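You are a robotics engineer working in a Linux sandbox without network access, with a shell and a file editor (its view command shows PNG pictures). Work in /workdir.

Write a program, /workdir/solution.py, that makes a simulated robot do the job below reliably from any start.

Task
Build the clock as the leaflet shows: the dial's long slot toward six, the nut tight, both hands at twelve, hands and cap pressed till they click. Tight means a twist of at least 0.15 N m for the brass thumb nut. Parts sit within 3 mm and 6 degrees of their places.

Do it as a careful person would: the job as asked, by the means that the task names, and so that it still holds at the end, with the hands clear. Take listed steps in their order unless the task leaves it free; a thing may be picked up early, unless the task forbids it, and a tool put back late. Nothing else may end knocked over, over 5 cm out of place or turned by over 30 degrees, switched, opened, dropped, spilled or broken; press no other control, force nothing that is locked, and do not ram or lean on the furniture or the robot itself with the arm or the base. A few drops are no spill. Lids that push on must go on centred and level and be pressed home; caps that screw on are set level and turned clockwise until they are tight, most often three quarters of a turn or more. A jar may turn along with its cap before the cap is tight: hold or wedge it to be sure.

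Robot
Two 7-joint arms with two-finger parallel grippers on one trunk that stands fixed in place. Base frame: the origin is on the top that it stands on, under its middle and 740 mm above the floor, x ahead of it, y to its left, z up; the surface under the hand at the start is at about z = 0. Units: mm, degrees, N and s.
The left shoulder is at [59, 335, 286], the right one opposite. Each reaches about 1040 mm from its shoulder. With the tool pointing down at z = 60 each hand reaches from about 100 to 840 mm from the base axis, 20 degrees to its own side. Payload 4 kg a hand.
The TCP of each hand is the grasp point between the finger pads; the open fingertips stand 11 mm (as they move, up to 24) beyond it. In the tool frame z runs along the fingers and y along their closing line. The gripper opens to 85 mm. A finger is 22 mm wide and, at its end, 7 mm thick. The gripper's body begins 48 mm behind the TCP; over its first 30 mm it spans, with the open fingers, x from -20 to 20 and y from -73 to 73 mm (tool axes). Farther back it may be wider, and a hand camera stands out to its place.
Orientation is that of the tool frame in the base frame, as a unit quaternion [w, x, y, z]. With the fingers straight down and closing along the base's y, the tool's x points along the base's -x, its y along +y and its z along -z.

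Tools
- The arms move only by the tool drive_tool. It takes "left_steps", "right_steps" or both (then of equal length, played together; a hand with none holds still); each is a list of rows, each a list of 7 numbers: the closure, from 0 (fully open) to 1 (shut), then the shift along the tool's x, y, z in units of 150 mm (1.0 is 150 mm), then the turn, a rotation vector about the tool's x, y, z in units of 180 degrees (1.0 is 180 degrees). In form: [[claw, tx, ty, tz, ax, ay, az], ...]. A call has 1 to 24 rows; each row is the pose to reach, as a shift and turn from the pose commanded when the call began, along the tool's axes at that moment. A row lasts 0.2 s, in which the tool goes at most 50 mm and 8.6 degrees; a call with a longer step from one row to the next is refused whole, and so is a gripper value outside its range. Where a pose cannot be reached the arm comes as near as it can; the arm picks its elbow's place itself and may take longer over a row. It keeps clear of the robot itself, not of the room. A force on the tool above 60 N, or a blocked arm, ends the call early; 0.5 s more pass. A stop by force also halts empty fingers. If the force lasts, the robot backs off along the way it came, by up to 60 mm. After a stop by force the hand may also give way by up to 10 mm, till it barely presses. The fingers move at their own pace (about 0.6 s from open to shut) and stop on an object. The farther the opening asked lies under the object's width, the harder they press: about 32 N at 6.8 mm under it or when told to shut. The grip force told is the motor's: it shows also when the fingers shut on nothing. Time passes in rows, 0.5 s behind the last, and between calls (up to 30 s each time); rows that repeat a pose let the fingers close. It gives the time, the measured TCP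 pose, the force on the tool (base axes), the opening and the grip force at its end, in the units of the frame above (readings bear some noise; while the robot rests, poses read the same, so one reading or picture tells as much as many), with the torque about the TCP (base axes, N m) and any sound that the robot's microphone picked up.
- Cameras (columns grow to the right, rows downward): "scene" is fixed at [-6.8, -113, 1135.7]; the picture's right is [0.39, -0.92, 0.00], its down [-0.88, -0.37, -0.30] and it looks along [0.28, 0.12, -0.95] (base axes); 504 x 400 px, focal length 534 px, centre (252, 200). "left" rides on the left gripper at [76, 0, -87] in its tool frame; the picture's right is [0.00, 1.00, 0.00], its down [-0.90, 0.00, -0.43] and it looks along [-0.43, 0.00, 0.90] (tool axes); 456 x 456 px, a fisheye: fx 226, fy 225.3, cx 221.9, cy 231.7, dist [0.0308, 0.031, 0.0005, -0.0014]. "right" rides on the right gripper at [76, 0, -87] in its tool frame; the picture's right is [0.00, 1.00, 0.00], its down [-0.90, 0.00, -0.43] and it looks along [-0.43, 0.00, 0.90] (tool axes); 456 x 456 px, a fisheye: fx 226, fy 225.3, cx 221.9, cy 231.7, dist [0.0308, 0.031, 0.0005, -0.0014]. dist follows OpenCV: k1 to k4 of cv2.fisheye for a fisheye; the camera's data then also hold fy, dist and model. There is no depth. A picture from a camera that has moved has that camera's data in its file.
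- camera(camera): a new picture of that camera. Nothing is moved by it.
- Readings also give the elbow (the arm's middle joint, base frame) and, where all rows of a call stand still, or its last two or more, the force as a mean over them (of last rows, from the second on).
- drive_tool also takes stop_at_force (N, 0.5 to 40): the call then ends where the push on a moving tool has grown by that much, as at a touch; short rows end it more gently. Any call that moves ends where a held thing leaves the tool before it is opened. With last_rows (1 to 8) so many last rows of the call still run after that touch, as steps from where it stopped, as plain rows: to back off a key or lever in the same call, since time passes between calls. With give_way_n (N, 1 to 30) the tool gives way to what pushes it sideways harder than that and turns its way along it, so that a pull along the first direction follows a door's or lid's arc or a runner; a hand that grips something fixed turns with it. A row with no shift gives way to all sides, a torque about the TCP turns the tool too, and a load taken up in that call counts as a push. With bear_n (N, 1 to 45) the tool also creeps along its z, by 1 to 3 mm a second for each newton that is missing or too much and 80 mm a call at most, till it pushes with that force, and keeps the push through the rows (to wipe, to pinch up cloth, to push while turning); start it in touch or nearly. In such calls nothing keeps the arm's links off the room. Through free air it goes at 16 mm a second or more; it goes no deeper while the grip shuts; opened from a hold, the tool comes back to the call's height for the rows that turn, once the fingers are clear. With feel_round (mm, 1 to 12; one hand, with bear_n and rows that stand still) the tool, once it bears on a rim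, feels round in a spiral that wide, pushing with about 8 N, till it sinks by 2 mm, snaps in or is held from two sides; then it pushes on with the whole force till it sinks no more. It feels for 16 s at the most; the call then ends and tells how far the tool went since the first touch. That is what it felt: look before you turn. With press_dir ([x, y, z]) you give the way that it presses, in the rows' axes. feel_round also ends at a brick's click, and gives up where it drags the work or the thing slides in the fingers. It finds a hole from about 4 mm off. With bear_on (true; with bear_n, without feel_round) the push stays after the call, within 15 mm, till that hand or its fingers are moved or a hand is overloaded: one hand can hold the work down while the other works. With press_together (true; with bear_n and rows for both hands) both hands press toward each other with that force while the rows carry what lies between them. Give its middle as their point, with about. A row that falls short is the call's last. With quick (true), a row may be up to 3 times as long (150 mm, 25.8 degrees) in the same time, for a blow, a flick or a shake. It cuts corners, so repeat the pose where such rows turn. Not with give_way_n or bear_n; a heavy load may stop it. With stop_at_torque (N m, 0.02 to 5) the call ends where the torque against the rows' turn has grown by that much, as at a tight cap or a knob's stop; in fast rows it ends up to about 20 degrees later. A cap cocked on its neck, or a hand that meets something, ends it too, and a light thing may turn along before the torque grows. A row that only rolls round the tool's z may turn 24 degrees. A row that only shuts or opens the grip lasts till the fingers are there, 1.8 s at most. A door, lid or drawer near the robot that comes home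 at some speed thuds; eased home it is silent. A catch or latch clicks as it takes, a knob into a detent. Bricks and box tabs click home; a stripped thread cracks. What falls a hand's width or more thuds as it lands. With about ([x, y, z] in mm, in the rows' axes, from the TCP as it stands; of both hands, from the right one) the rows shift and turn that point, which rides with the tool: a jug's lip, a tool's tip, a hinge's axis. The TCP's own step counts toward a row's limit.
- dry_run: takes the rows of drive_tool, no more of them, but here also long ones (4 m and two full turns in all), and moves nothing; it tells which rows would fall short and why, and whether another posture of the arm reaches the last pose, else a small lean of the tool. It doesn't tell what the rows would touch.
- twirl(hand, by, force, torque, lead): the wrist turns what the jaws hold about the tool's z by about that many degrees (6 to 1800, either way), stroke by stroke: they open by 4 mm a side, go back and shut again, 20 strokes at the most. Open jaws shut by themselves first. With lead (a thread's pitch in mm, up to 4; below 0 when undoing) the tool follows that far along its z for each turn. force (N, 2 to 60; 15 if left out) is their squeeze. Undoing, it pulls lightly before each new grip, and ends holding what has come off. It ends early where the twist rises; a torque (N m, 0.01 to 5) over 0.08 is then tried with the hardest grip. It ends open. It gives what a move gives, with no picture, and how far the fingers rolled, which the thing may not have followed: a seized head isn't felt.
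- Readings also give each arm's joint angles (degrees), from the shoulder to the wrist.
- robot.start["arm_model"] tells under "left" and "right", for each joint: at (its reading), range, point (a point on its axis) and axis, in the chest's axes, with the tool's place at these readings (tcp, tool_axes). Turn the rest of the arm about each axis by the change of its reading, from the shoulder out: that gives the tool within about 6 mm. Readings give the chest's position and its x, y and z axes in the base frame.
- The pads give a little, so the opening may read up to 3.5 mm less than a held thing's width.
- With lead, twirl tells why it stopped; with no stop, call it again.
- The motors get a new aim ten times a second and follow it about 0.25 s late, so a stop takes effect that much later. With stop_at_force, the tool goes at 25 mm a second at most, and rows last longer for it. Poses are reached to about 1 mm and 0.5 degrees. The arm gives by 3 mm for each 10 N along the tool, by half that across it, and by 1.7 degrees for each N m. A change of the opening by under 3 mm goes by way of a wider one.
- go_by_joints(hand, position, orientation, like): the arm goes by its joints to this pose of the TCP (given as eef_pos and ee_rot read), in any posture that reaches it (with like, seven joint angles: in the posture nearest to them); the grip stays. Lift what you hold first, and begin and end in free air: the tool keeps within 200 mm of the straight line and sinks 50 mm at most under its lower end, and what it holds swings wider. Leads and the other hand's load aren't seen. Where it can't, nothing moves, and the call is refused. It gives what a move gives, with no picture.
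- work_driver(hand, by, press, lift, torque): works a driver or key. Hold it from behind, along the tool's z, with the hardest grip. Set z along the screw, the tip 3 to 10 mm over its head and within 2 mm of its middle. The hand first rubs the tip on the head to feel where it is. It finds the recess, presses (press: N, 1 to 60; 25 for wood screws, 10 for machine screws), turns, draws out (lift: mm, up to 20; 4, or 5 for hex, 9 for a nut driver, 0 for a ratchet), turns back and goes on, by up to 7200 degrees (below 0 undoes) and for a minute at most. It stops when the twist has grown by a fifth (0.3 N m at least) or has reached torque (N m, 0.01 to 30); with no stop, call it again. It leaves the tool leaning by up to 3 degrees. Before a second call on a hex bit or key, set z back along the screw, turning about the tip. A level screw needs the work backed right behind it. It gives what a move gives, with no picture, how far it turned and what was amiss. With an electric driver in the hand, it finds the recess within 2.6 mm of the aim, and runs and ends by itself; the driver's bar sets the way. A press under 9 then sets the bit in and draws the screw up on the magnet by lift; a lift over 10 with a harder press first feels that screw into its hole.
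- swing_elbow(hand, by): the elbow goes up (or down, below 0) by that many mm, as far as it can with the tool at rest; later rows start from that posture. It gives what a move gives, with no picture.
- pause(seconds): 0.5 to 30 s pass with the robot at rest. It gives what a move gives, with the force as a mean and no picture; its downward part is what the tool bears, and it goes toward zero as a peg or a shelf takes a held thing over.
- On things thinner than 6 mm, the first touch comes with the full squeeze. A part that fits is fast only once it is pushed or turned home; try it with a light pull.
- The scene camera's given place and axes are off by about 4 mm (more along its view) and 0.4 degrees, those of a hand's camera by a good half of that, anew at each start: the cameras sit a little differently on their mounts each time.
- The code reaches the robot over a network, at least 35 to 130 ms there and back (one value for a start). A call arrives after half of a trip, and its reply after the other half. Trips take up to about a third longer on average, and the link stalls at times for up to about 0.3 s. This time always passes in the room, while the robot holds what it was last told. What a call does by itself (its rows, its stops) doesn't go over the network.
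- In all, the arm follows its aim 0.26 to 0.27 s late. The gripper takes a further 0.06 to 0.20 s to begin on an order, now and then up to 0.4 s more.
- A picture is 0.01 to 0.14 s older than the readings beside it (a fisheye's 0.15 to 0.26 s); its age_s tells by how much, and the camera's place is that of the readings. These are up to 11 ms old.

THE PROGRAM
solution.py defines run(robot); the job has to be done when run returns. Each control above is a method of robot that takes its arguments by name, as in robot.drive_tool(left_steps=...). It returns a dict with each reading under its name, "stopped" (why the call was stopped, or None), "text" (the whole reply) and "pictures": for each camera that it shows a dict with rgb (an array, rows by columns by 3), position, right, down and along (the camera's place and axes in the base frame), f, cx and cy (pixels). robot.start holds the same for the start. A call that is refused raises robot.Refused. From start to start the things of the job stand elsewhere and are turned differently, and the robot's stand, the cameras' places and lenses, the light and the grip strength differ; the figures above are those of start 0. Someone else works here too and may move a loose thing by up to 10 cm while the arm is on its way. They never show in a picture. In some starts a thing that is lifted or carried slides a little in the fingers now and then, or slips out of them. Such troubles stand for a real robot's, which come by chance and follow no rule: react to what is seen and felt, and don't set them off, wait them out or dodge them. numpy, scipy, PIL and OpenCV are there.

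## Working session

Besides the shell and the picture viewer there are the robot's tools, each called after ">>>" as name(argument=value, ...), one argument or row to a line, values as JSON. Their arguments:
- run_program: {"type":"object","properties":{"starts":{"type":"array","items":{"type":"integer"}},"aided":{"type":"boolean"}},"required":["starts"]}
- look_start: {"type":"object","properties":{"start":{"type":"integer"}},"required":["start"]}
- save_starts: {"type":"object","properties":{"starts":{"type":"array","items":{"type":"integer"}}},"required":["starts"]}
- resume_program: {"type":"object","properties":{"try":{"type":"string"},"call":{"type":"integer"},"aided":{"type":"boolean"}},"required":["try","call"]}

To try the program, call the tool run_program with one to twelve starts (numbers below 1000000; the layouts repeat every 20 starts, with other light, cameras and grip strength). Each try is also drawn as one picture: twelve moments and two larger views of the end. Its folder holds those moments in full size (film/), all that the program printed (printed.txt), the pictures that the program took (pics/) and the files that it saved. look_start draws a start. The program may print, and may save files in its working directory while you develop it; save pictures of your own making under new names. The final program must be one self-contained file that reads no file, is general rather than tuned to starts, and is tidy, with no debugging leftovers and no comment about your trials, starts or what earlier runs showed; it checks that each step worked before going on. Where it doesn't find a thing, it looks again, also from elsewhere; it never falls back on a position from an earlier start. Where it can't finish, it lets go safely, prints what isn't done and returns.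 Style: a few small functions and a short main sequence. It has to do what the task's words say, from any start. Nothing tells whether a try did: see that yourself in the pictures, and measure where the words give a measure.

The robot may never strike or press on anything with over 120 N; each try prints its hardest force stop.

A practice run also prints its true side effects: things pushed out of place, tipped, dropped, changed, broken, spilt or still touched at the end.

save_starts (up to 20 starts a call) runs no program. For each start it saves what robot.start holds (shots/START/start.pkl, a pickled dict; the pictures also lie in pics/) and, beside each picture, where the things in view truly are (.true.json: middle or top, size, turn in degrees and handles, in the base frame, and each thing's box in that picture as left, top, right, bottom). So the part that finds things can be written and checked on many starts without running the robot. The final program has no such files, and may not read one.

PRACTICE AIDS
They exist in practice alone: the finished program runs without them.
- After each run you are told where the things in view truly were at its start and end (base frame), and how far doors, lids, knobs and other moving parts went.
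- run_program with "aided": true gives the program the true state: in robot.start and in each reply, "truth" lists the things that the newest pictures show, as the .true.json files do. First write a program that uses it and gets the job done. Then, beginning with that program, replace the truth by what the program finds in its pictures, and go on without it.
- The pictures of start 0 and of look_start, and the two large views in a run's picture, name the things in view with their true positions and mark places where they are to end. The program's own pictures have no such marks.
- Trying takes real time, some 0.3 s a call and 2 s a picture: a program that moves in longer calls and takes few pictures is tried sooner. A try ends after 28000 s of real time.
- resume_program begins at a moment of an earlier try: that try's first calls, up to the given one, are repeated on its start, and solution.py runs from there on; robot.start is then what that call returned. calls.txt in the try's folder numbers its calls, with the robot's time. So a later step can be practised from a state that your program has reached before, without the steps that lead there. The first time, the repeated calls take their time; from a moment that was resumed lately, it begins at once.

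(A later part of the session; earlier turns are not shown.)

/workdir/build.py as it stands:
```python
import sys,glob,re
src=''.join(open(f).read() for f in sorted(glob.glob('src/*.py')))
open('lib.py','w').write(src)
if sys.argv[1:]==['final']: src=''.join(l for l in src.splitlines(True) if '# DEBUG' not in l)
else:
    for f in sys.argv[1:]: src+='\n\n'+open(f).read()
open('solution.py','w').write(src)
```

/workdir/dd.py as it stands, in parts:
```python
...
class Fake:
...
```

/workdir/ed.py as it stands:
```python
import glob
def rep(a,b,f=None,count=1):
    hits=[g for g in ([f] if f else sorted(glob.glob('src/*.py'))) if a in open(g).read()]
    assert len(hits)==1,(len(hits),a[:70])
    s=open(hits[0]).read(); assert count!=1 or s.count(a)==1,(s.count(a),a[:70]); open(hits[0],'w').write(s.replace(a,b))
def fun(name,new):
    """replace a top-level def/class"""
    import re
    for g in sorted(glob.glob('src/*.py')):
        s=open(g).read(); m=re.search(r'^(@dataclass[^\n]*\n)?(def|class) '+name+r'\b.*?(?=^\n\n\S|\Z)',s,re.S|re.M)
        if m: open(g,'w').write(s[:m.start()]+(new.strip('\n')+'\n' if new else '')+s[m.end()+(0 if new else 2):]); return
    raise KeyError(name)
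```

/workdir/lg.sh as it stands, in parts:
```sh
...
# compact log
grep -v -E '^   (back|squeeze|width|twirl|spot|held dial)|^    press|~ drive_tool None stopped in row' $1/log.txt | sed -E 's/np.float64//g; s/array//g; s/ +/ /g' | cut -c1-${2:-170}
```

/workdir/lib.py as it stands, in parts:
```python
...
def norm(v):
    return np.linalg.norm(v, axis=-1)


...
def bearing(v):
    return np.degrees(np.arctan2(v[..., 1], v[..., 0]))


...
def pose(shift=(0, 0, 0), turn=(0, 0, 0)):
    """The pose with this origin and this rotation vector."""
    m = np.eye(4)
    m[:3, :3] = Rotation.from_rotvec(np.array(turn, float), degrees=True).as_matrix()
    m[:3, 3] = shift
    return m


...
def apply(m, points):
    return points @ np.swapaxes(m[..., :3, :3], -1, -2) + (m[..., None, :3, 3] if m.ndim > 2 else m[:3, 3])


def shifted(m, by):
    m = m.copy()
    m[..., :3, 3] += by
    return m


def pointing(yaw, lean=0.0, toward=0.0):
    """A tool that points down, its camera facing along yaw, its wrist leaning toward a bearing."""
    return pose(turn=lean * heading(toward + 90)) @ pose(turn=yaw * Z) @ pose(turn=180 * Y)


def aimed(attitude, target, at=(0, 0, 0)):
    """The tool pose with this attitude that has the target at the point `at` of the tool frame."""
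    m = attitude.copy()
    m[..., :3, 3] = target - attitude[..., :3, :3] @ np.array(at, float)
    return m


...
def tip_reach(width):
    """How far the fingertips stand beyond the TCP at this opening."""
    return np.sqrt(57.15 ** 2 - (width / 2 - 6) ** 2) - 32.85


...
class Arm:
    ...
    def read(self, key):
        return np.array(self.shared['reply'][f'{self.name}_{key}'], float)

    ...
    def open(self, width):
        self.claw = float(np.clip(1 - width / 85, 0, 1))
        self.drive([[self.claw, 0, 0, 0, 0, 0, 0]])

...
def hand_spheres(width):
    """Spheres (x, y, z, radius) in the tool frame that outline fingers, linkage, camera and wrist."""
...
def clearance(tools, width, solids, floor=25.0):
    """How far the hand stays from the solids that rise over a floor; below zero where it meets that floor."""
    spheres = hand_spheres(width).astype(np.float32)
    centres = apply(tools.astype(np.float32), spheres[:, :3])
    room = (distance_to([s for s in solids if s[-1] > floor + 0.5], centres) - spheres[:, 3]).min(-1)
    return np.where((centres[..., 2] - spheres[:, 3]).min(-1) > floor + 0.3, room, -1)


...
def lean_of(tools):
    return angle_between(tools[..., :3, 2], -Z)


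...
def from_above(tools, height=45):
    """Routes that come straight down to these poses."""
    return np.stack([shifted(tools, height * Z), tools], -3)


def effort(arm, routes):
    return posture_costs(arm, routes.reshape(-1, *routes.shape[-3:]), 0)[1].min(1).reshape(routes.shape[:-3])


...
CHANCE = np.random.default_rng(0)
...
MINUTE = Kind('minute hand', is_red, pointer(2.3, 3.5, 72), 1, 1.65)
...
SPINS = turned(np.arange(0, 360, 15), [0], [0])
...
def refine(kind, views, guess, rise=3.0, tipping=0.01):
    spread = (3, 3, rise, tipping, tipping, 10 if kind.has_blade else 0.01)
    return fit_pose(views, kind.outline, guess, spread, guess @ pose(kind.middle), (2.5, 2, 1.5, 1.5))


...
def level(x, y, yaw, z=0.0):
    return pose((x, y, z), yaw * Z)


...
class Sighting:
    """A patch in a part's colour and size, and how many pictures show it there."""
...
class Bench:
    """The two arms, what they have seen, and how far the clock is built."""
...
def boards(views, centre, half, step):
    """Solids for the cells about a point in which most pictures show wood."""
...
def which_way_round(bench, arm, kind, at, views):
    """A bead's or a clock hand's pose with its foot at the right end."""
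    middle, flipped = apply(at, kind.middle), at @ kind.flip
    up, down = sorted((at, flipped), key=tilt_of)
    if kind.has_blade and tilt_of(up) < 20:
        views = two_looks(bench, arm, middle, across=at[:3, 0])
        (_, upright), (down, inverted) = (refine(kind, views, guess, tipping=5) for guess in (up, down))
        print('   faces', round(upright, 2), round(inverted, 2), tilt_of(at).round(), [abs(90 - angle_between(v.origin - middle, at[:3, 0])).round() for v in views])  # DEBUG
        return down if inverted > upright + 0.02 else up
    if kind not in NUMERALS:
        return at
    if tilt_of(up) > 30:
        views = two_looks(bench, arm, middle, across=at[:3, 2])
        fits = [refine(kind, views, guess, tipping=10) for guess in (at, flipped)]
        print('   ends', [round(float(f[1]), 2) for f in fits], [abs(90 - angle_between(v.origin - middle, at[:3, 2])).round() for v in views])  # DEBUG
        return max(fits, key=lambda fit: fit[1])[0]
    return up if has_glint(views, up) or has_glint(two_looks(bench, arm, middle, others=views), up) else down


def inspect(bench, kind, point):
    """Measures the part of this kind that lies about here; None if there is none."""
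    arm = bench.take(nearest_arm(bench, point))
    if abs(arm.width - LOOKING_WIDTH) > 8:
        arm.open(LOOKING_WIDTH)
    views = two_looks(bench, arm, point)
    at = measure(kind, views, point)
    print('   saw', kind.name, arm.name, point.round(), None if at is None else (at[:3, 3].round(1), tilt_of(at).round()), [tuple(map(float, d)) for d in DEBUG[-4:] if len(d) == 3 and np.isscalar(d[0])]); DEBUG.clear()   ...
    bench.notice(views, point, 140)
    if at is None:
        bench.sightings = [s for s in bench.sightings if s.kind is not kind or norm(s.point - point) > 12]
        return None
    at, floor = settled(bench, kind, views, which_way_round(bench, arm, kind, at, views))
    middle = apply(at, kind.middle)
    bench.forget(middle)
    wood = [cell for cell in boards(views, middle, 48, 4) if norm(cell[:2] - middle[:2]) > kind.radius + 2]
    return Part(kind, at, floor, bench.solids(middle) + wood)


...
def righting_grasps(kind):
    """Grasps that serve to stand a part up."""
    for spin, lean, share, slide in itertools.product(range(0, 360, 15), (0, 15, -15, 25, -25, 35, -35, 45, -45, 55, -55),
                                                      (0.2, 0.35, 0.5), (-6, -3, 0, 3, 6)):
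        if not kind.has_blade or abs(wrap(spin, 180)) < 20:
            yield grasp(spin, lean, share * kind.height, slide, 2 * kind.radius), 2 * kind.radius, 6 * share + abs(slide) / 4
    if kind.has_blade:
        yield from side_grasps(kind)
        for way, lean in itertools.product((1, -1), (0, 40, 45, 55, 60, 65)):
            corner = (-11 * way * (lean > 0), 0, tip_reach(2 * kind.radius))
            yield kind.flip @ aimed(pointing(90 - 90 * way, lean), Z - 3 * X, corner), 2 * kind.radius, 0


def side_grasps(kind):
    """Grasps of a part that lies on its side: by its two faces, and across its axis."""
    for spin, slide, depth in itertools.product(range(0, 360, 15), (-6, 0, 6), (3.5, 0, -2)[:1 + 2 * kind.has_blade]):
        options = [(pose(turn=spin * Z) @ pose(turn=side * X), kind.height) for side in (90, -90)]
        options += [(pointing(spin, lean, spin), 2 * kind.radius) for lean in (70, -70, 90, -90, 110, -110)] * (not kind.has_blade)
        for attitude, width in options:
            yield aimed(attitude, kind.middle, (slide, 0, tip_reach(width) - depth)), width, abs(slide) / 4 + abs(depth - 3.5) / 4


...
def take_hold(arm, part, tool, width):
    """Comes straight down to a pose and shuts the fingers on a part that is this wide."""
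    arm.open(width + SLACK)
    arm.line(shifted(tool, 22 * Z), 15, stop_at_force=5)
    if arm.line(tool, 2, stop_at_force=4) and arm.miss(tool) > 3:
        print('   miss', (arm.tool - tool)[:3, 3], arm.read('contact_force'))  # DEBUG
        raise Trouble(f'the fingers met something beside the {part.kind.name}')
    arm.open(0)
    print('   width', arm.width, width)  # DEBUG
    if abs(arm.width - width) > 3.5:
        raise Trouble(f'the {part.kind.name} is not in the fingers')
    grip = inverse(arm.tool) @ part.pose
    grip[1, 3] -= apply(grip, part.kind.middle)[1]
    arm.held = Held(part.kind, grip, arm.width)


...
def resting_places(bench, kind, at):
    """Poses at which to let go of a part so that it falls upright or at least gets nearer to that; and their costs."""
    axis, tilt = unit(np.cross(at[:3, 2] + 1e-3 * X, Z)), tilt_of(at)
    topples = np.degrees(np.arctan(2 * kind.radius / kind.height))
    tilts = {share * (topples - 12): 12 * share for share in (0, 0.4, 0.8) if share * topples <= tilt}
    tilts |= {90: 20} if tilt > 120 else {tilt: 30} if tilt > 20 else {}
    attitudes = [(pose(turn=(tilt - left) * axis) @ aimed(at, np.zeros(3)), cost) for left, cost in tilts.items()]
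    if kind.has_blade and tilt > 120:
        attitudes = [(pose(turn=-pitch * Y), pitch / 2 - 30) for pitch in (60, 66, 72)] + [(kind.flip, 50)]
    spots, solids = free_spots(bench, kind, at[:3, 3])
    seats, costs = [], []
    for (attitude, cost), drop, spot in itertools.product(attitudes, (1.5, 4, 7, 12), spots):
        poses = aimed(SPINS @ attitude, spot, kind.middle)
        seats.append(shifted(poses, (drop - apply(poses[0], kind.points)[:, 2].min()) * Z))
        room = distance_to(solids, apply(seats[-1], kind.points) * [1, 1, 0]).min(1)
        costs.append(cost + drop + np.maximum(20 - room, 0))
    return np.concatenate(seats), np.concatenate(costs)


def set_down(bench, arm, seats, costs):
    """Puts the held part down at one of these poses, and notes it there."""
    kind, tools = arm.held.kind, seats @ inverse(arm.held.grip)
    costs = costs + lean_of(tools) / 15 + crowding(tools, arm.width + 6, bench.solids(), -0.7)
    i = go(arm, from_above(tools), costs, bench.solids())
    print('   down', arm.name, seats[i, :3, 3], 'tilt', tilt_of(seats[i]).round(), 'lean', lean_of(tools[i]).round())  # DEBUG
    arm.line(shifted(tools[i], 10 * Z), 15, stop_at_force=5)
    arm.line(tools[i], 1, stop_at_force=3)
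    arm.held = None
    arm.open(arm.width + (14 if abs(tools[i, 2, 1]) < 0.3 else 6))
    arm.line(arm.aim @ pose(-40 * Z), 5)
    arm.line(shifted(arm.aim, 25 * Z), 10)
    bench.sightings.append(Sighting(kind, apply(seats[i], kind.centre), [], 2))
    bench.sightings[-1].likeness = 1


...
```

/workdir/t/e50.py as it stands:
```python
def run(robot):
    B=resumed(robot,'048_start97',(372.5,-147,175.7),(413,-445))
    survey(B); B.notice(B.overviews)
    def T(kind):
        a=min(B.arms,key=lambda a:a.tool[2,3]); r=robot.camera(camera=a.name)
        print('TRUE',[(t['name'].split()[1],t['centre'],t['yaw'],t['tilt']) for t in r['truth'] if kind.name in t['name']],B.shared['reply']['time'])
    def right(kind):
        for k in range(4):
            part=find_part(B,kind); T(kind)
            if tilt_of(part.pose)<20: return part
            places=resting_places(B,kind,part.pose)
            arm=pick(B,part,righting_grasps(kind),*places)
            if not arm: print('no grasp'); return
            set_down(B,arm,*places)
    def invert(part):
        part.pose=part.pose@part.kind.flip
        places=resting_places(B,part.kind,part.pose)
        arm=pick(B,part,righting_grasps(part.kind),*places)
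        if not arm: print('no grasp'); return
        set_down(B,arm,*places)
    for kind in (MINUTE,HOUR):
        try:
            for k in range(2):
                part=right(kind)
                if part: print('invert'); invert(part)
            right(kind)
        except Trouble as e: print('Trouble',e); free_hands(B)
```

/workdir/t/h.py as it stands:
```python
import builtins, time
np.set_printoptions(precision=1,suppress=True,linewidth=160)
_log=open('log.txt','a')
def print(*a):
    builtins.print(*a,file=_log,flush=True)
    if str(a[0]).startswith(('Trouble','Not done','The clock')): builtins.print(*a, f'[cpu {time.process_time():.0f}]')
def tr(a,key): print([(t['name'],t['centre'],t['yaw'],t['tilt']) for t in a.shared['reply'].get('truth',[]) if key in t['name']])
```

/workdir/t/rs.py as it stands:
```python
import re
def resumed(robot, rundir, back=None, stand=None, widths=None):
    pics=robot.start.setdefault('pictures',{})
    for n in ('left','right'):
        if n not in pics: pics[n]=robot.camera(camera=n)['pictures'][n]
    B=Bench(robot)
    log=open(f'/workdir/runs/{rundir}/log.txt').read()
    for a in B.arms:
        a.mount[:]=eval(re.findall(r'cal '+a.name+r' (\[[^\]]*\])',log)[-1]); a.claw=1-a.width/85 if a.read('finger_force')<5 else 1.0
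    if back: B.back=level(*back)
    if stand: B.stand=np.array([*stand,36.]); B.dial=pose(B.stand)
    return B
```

```bash
cd /workdir && ls runs/051_start97/ runs/051_start97/film; ls runs/051_start97/pics | grep png | sort -n | tail -5; cat mont.py | head -20
```

```text
runs/051_start97/:
calls.txt
film
film.png
log.txt
pics
printed.txt
solution.py

runs/051_start97/film:
00_0s.png
01_22s.png
02_45s.png
03_63s.png
04_83s.png
05_107s.png
06_136s.png
07_170s.png
08_200s.png
09_238s.png
10_303s.png
11_344s.png
187_right.png
190_right.png
194_right.png
197_right.png
198_right.png
import sys
from PIL import Image
def mont(files,out,cols,scale=1,crop=None):
    ims=[Image.open(f).convert('RGB') if isinstance(f,str) else f for f in files]
    if crop: ims=[i.crop(crop) for i in ims]
    ims=[i.resize((int(i.width*scale),int(i.height*scale)),Image.LANCZOS) for i in ims]
    w=max(i.width for i in ims);h=max(i.height for i in ims)
    M=Image.new('RGB',(w*cols,h*((len(ims)+cols-1)//cols)))
    for k,i in enumerate(ims): M.paste(i,(w*(k%cols),h*(k//cols)))
    M.save(out)
if __name__=='__main__':
    mont(sys.argv[4:],sys.argv[1],int(sys.argv[2]),float(sys.argv[3]))
```

```bash
cd /workdir && python3 mont.py v/a.png 2 1 runs/051_start97/pics/194_right.png runs/051_start97/pics/197_right.png
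```

```text
(no output)
```

View /workdir/v/a.png

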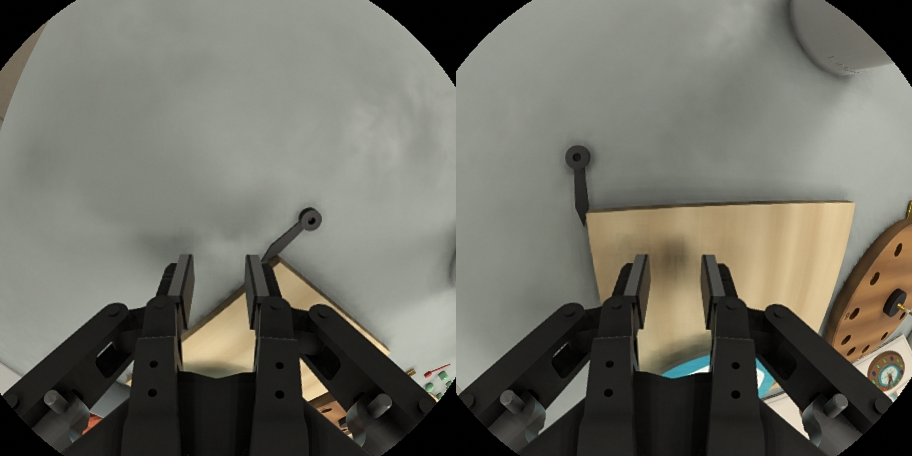

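```bash
cd /workdir && cat > t/f1.py <<'EOF'
import sys; sys.path.insert(0,'.')
from dd import *
import lib; lib.print=lambda *a:None
F=Fake(17); B=Bench(F); kind=MINUTE
at=shifted(kind.flip,(0,0,0))
for way,lean in itertools.product((1,-1),(40,45,50,55,60,65)):
    g=kind.flip@aimed(pointing(90-90*way,lean),Z-3*X,(-11*way,0,tip_reach(16)))
    c=clearance((at@g)[None],27,[],0)[0]
    sp=hand_spheres(27); low=lambda T:(apply(T,sp[:,:3])[:,2]-sp[:,3]).min()
    out=[]
    for pitch in (60,66,72,78):
        s=pose(turn=-pitch*Y); s=shifted(s,-apply(s,kind.points)[:,2].min()*Z)
        out.append((pitch,int(lean_of(s@g)),round(float(-low(s@g)),1)))
    eff=[]
    for a in B.arms:
        T=shifted(SPINS@at@g,(210,-60,0)); e=effort(a,from_above(T)); eff.append((int(np.isfinite(e).sum()),round(float(e.min()),1)))
    print(way,lean,round(low(at@g),1),out,eff)
EOF
python3 t/f1.py
```

```text
1 40 1.4 [(60, 80, 90.4), (66, 74, 75.5), (72, 68, 60.0), (78, 62, 44.1)] [(14, 0.3), (14, 0.6)]
1 45 1.3 [(60, 75, 77.8), (66, 69, 62.3), (72, 63, 46.4), (78, 57, 30.3)] [(13, 0.3), (14, 0.6)]
1 50 1.3 [(60, 70, 64.7), (66, 64, 48.8), (72, 58, 32.7), (78, 52, 16.5)] [(12, 0.3), (14, 0.6)]
1 55 1.3 [(60, 65, 51.3), (66, 59, 35.1), (72, 53, 18.9), (78, 47, 9.8)] [(8, 0.6), (15, 0.6)]
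1 60 1.2 [(60, 60, 37.6), (66, 54, 21.3), (72, 48, 9.6), (78, 42, 8.4)] [(8, 0.6), (13, 0.8)]
1 65 1.2 [(60, 55, 23.8), (66, 49, 9.5), (72, 43, 8.2), (78, 37, 6.9)] [(8, 0.6), (11, 0.9)]
-1 40 1.4 [(60, 80, 32.0), (66, 74, 20.3), (72, 68, 13.8), (78, 62, 13.2)] [(14, 0.0), (14, 0.0)]
-1 45 1.3 [(60, 75, 22.0), (66, 68, 13.6), (72, 62, 13.0), (78, 56, 12.2)] [(14, 0.0), (14, 0.0)]
-1 50 0.9 [(60, 70, 13.5), (66, 64, 12.8), (72, 57, 12.0), (78, 51, 11.0)] [(13, 0.0), (14, 0.0)]
-1 55 -11.8 [(60, 65, 12.7), (66, 58, 11.9), (72, 52, 10.9), (78, 46, 9.8)] [(10, 0.0), (15, 0.0)]
-1 60 -24.6 [(60, 60, 11.8), (66, 54, 10.8), (72, 48, 9.6), (78, 42, 8.4)] [(10, 0.0), (13, 0.0)]
-1 65 -37.4 [(60, 55, 10.7), (66, 48, 9.5), (72, 42, 8.2), (78, 36, 6.9)] [(10, 0.0), (13, 0.0)]
```

```bash
cd /workdir && cat > /tmp/e.py <<'EOF'
exec(open('ed.py').read())
rep("(0, 40, 45, 55, 60, 65)):","(0, 40, 45, 55, 60)):")
rep("pitch / 2 - 30) for pitch in (60, 66, 72)]","pitch - 66) for pitch in (66, 72, 76)]")
rep("(1.5, 4, 7, 12), spots)","(1.5, 4, 7, 11, 15), spots)")
rep("costs.append(cost + drop + np.maximum(20 - room, 0))","costs.append(cost * CHANCE.uniform(1, 1.2, len(poses)) + drop + np.maximum(20 - room, 0))")
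rep('''    wood = [cell for cell in boards(views, middle, 48, 4) if norm(cell[:2] - middle[:2]) > kind.radius + 2]
''','''    wood = [cell for half, step, inner in ((48, 4, kind.radius + 2), (108, 12, 52))
            for cell in boards(views, middle, half, step) if norm(cell[:2] - middle[:2]) > inner]
''')
EOF
python3 -c "exec(open('/tmp/e.py').read())"; sed -i 's/for k in range(2):/for k in range(2 if kind is MINUTE else 1):/' t/e50.py; python3 build.py t/h.py t/rs.py t/e50.py
```

```text
(no output)
```

>>> resume_program(
  try="048_start97",
  call=51,
  aided=true,
)

```text
start 97: the program ran to its end; ended at 565 s after 197 calls; force stops 0; side effects: none; picture: runs/052_start97/film.png
truly, at the start (base frame, mm): oak clock back middle [360.0, -146.0, 33.0], turned 86.0 degrees; orange glass bead middle [193.0, 198.0, 10.0], turned 161.0 degrees; green glass bead middle [437.0, 22.0, 10.0], turned 179.0 degrees; green glass bead middle [300.0, 360.0, 10.0], turned -148.0 degrees; blue glass bead middle [445.0, 89.0, 19.0], turned -90.0 degrees; green glass bead middle [227.0, 24.0, 9.0], turned -26.0 degrees; green glass bead middle [246.0, 353.0, 10.0], turned -173.0 degrees; blue glass bead middle [431.0, 285.0, 10.0], turned 77.0 degrees; green glass bead middle [229.0, 209.0, 10.0], turned -12.0 degrees; green glass bead middle [311.0, 290.0, 10.0], turned -57.0 degrees; blue glass bead middle [79.0, 216.0, 10.0], turned -139.0 degrees; green glass bead middle [188.0, 147.0, 10.0], turned -158.0 degrees; green glass bead middle [187.0, 8.0, 10.0], turned -81.0 degrees; sand dollar dial middle [413.0, -445.0, 38.0], turned -90.0 degrees; brass thumb nut middle [453.0, -354.0, 17.0], turned -155.0 degrees; short hour hand middle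 [207.0, -539.0, 3.0], turned -92.0 degrees
truly, at the end (base frame, mm): oak clock back middle [360.0, -146.0, 33.0], turned 86.0 degrees; orange glass bead middle [193.0, 198.0, 10.0], turned 161.0 degrees; green glass bead middle [437.0, 22.0, 10.0], turned 179.0 degrees; blue glass bead middle [445.0, 89.0, 19.0], turned -90.0 degrees; green glass bead middle [227.0, 24.0, 9.0], turned -26.0 degrees; green glass bead middle [246.0, 353.0, 10.0], turned -173.0 degrees; green glass bead middle [229.0, 209.0, 10.0], turned -12.0 degrees; green glass bead middle [311.0, 290.0, 10.0], turned -57.0 degrees; blue glass bead middle [79.0, 216.0, 10.0], turned -139.0 degrees; green glass bead middle [188.0, 147.0, 10.0], turned -158.0 degrees; green glass bead middle [187.0, 8.0, 10.0], turned -81.0 degrees; sand dollar dial middle [413.0, -445.0, 38.0], turned -90.0 degrees; brass thumb nut middle [453.0, -354.0, 17.0], turned -155.0 degrees; short hour hand middle [223.0, -55.0, 3.0], turned -150.0 degrees; long minute hand middle [106.0, -18.0, 2.0], turned -160.0 degrees; brass centre cap middle [302.0, -442.0, 18.0], turned 2.0 degrees
```

```bash
cd /workdir && cut -c1-210 runs/052_start97/log.txt | sed 's/np.float64//g;s/array//g'
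```

```text
   saw minute hand right [ 217. -339.   10.] (([ 189.9, -353.8,    6.3]), (90.0)) [(0.0, 0.39, 0.54), (90.0, 0.79, 0.79), (46.0, 0.56, 0.67), (79.0, 0.65, 0.65)]
TRUE [] 119.7
   pick left lean 18.0 yaw 26.0 cost 17.6
   width 6.4 6.4
REFUSED left it found no way there; nothing moved [ 56.  35.  -3.  82. -13.  71.  91.] [ 76.  60. -45. 100.  67.  93. -97.] [174.1 -70.9  73.4]
REFUSED left it found no way there; nothing moved [ 56.  33.  -3.  79. -12.  74.  90.] [ 76.  60. -45. 100.  67.  93. -97.] [174.1 -70.9  73.4]
   down left [191.7 -58.5   7.1] tilt 45.0 lean 48.0
   saw minute hand left [208. -75.  13.] (([190.6, -56.6,   7.8]), (176.0)) [(0.0, 0.57, 0.74), (41.0, 0.56, 0.8), (176.0, 0.67, 0.8), (9.0, 0.51, 0.79)]
   faces 1.0 0.45 176.0 [(0.0), (1.0)]
TRUE [('minute', [216.0, -79.0, 3.0], -130.0, 0)] 213.0
invert
   pick right lean 41.0 yaw 140.0 cost 25.8
   width 13.7 16.0
   legs 4 right [[194.0, -60.0, 72.0], [187.0, -66.0, 64.0]] [25.0, 38.0, -1.0, 131.0, -55.0, 45.0, -14.0] [139.0, 67.0, 12.0, 141.0, 77.0, 48.0, 155.0] 13.7
REFUSED right it found no way there; nothing moved [ 77.  48.  -3. 111.  24.  79.  86.] [137.  52.  71. 142. 128.  21. 160.] [334.8  -3.5 230.1]
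REFUSED right it found no way there; nothing moved [ 76.  42.  -4. 111.  23.  84.  88.] [ 85.  46.  -0. 142. 112.  72. 172.] [359.5   2.8 155.2]
     ~ go_by_joints thud stopped (right hand): the held thing left the tool; the commanded pose
   down right [233.  -39.2  22.8] tilt 76.0 lean 59.0
   saw minute hand right [236. -38.  47.] None []
   saw minute hand right [111. -16.  10.] (([117.8, -46.5,   1.7]), (0.0)) [(0.0, 0.97, 0.81)]
   faces 0.74 0.94 0.0 [(1.0), (1.0)]
TRUE [('minute', [106.0, -18.0, 2.0], -160.0, 176)] 301.8
no grasp
   saw minute hand right [108. -19.  10.] (([117.8, -46.3,   8.3]), (176.0)) [(0.0, 0.71, 0.79), (2.0, 0.75, 0.84), (176.0, 0.96, 0.8), (20.0, 0.78, 0.79)]
   faces 0.7 0.92 176.0 [(0.0), (0.0)]
TRUE [('minute', [106.0, -18.0, 2.0], -160.0, 176)] 328.0
no grasp
   saw hour hand right [ 205. -538.   10.] (([ 187.2, -537.7,   -0. ]), (0.0)) [(0.0, 0.94, 0.78)]
   faces 0.92 0.77 0.0 [(1.0), (3.0)]
TRUE [('hour', [207.0, -539.0, 3.0], -92.0, 0)] 370.7
invert
   pick right lean 45.0 yaw 178.0 cost 21.1
   width 16.0 16.0
   legs None right [[194.0, -538.0, 72.0], [168.0, -66.0, 65.0]] [-9.0, 49.0, 33.0, 114.0, 3.0, 59.0, 37.0] [132.0, 65.0, -0.0, 139.0, 73.0, 60.0, 156.0] 16.0
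   down right [192.6 -58.5  22.6] tilt 72.0 lean 63.0
   saw hour hand right [194. -57.  39.] None []
   saw hour hand right [224. -42.  10.] (([204.8, -40.9,   8.9]), (89.0)) [(0.0, 0.51, 0.64), (89.0, 0.93, 0.75), (41.0, 0.66, 0.75), (8.0, 0.54, 0.66)]
TRUE [('hour', [225.0, -43.0, 6.0], -173.0, 90)] 429.8
   pick left lean 5.0 yaw 7.0 cost 14.5
   width 6.6 6.4
   down left [207.9 -80.8   9.7] tilt 45.0 lean 45.0
   saw hour hand left [205. -64.  11.] (([211.8, -80.9,   7.3]), (89.0)) [(0.0, 0.31, 0.49), (89.0, 0.84, 0.71), (81.0, 0.44, 0.61), (50.0, 0.5, 0.54)]
TRUE [('hour', [208.0, -61.0, 6.0], -70.0, 90)] 493.9
   pick left lean 4.0 yaw 110.0 cost 11.8
   width 6.2 6.4
   down left [211.9 -38.7   9.7] tilt 45.0 lean 45.0
   saw hour hand left [218. -55.  10.] (([212.6, -35.5,  -0.6]), (0.0)) [(0.0, 0.94, 0.81)]
   faces 0.98 0.58 0.0 [(1.0), (1.0)]
TRUE [('hour', [223.0, -55.0, 3.0], -150.0, 0)] 564.3
```

```bash
cd /workdir && cat runs/0{35,45,48}_*/log.txt | awk '$1=="width"{d=$2-$3; k=$3; n[k]++; if(!(k in lo)||d<lo[k])lo[k]=d; if(!(k in hi)||d>hi[k])hi[k]=d; if(d<-1.5||d>1.5) o[k]=o[k]" "d} END{for(k in n)print k,n[k],lo[k],hi[k],o[k]}'; cat runs/0{45,48}_*/log.txt | grep Trouble | sed 's/\[cpu.*//' | sort | uniq -c | sort -rn
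```

```text
17.6 302 -17.6 1  -17.6 -17.6 -17.3
6.4 6 -0.3 0.3 
16.0 53 -16 0.2  -16 -16 -16
23.2 30 -0.1 1.2 
13.8 27 -0.2 0.5 
     12 Trouble: the hands have no room beside the dial.
      3 Trouble: the right hand cannot get there.
      2 Trouble: the green bead is not in the fingers.
      1 Trouble: the nut slipped in the fingers.
      1 Trouble: the minute hand will not stand.
      1 Trouble: the minute hand is not in the fingers.
      1 Trouble: the minute hand cannot be grasped where it lies.
      1 Trouble: the hour hand is not in the fingers.
      1 Trouble: the fingers met something beside the blue bead.
      1 Trouble: the dial slipped from the hands.
      1 Trouble: the dial is not between the hands.
      1 Trouble: the cap does not go over its shaft.
```

```bash
cd /workdir && cat > /tmp/e.py <<'EOF'
exec(open('ed.py').read())
rep("    if abs(arm.width - width) > 3.5:","    if abs(arm.width - width) > 2:")
rep('''        (_, upright), (down, inverted) = (refine''','''        up = up if up is at else refine(kind, views, level(*up[:2, 3], bearing(up[:3, 0]), up[2, 3]))[0]
        (_, upright), (down, inverted) = (refine''')
rep("Sighting(kind, apply(seats[i], kind.centre), [], 2)","Sighting(kind, np.append(apply(seats[i], kind.centre)[:2], 8), [], 2)")
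rep("abs(slide) / 4 + abs(depth - 3.5) / 4","abs(slide) / 4 + depth / 4")
EOF
python3 -c "exec(open('/tmp/e.py').read())"; python3 build.py t/h.py; cat fin.sh
```

```text
#!/bin/bash
# closing facts of each try of a run, and a montage of the last pictures
for r in runs/$1_*; do echo "$(basename $r) $(grep -E 'on shaft (hour|minute|cap)|snap|pop|thud|crack' $r/log.txt | sed -E 's/ +/ /g; s/on shaft //; s/~ [a-z_]+ //; s/ None//; s/ hand//; s/ [0-9.]+ [0-9.]+$//' | tr -d '\n' | cut -c1-330)"; done
python3 - $1 <<'P'
import sys,glob
from PIL import Image,ImageDraw
rs=sorted(glob.glob(f'runs/{sys.argv[1]}_*')); W=Image.new('RGB',(4*330,330*((len(rs)+3)//4)))
for k,r in enumerate(rs):
    f=sorted(glob.glob(r+'/pics/*t.png'),key=lambda p:int(p.split('/')[-1].split('_')[0]))[-1]
    im=Image.open(f).convert('RGB').crop((40,0,416,376)).resize((330,330),Image.LANCZOS); ImageDraw.Draw(im).text((3,3),r[5:],fill='yellow'); W.paste(im,(k%4*330,k//4*330))
W.save('v/fin.png')
P
```

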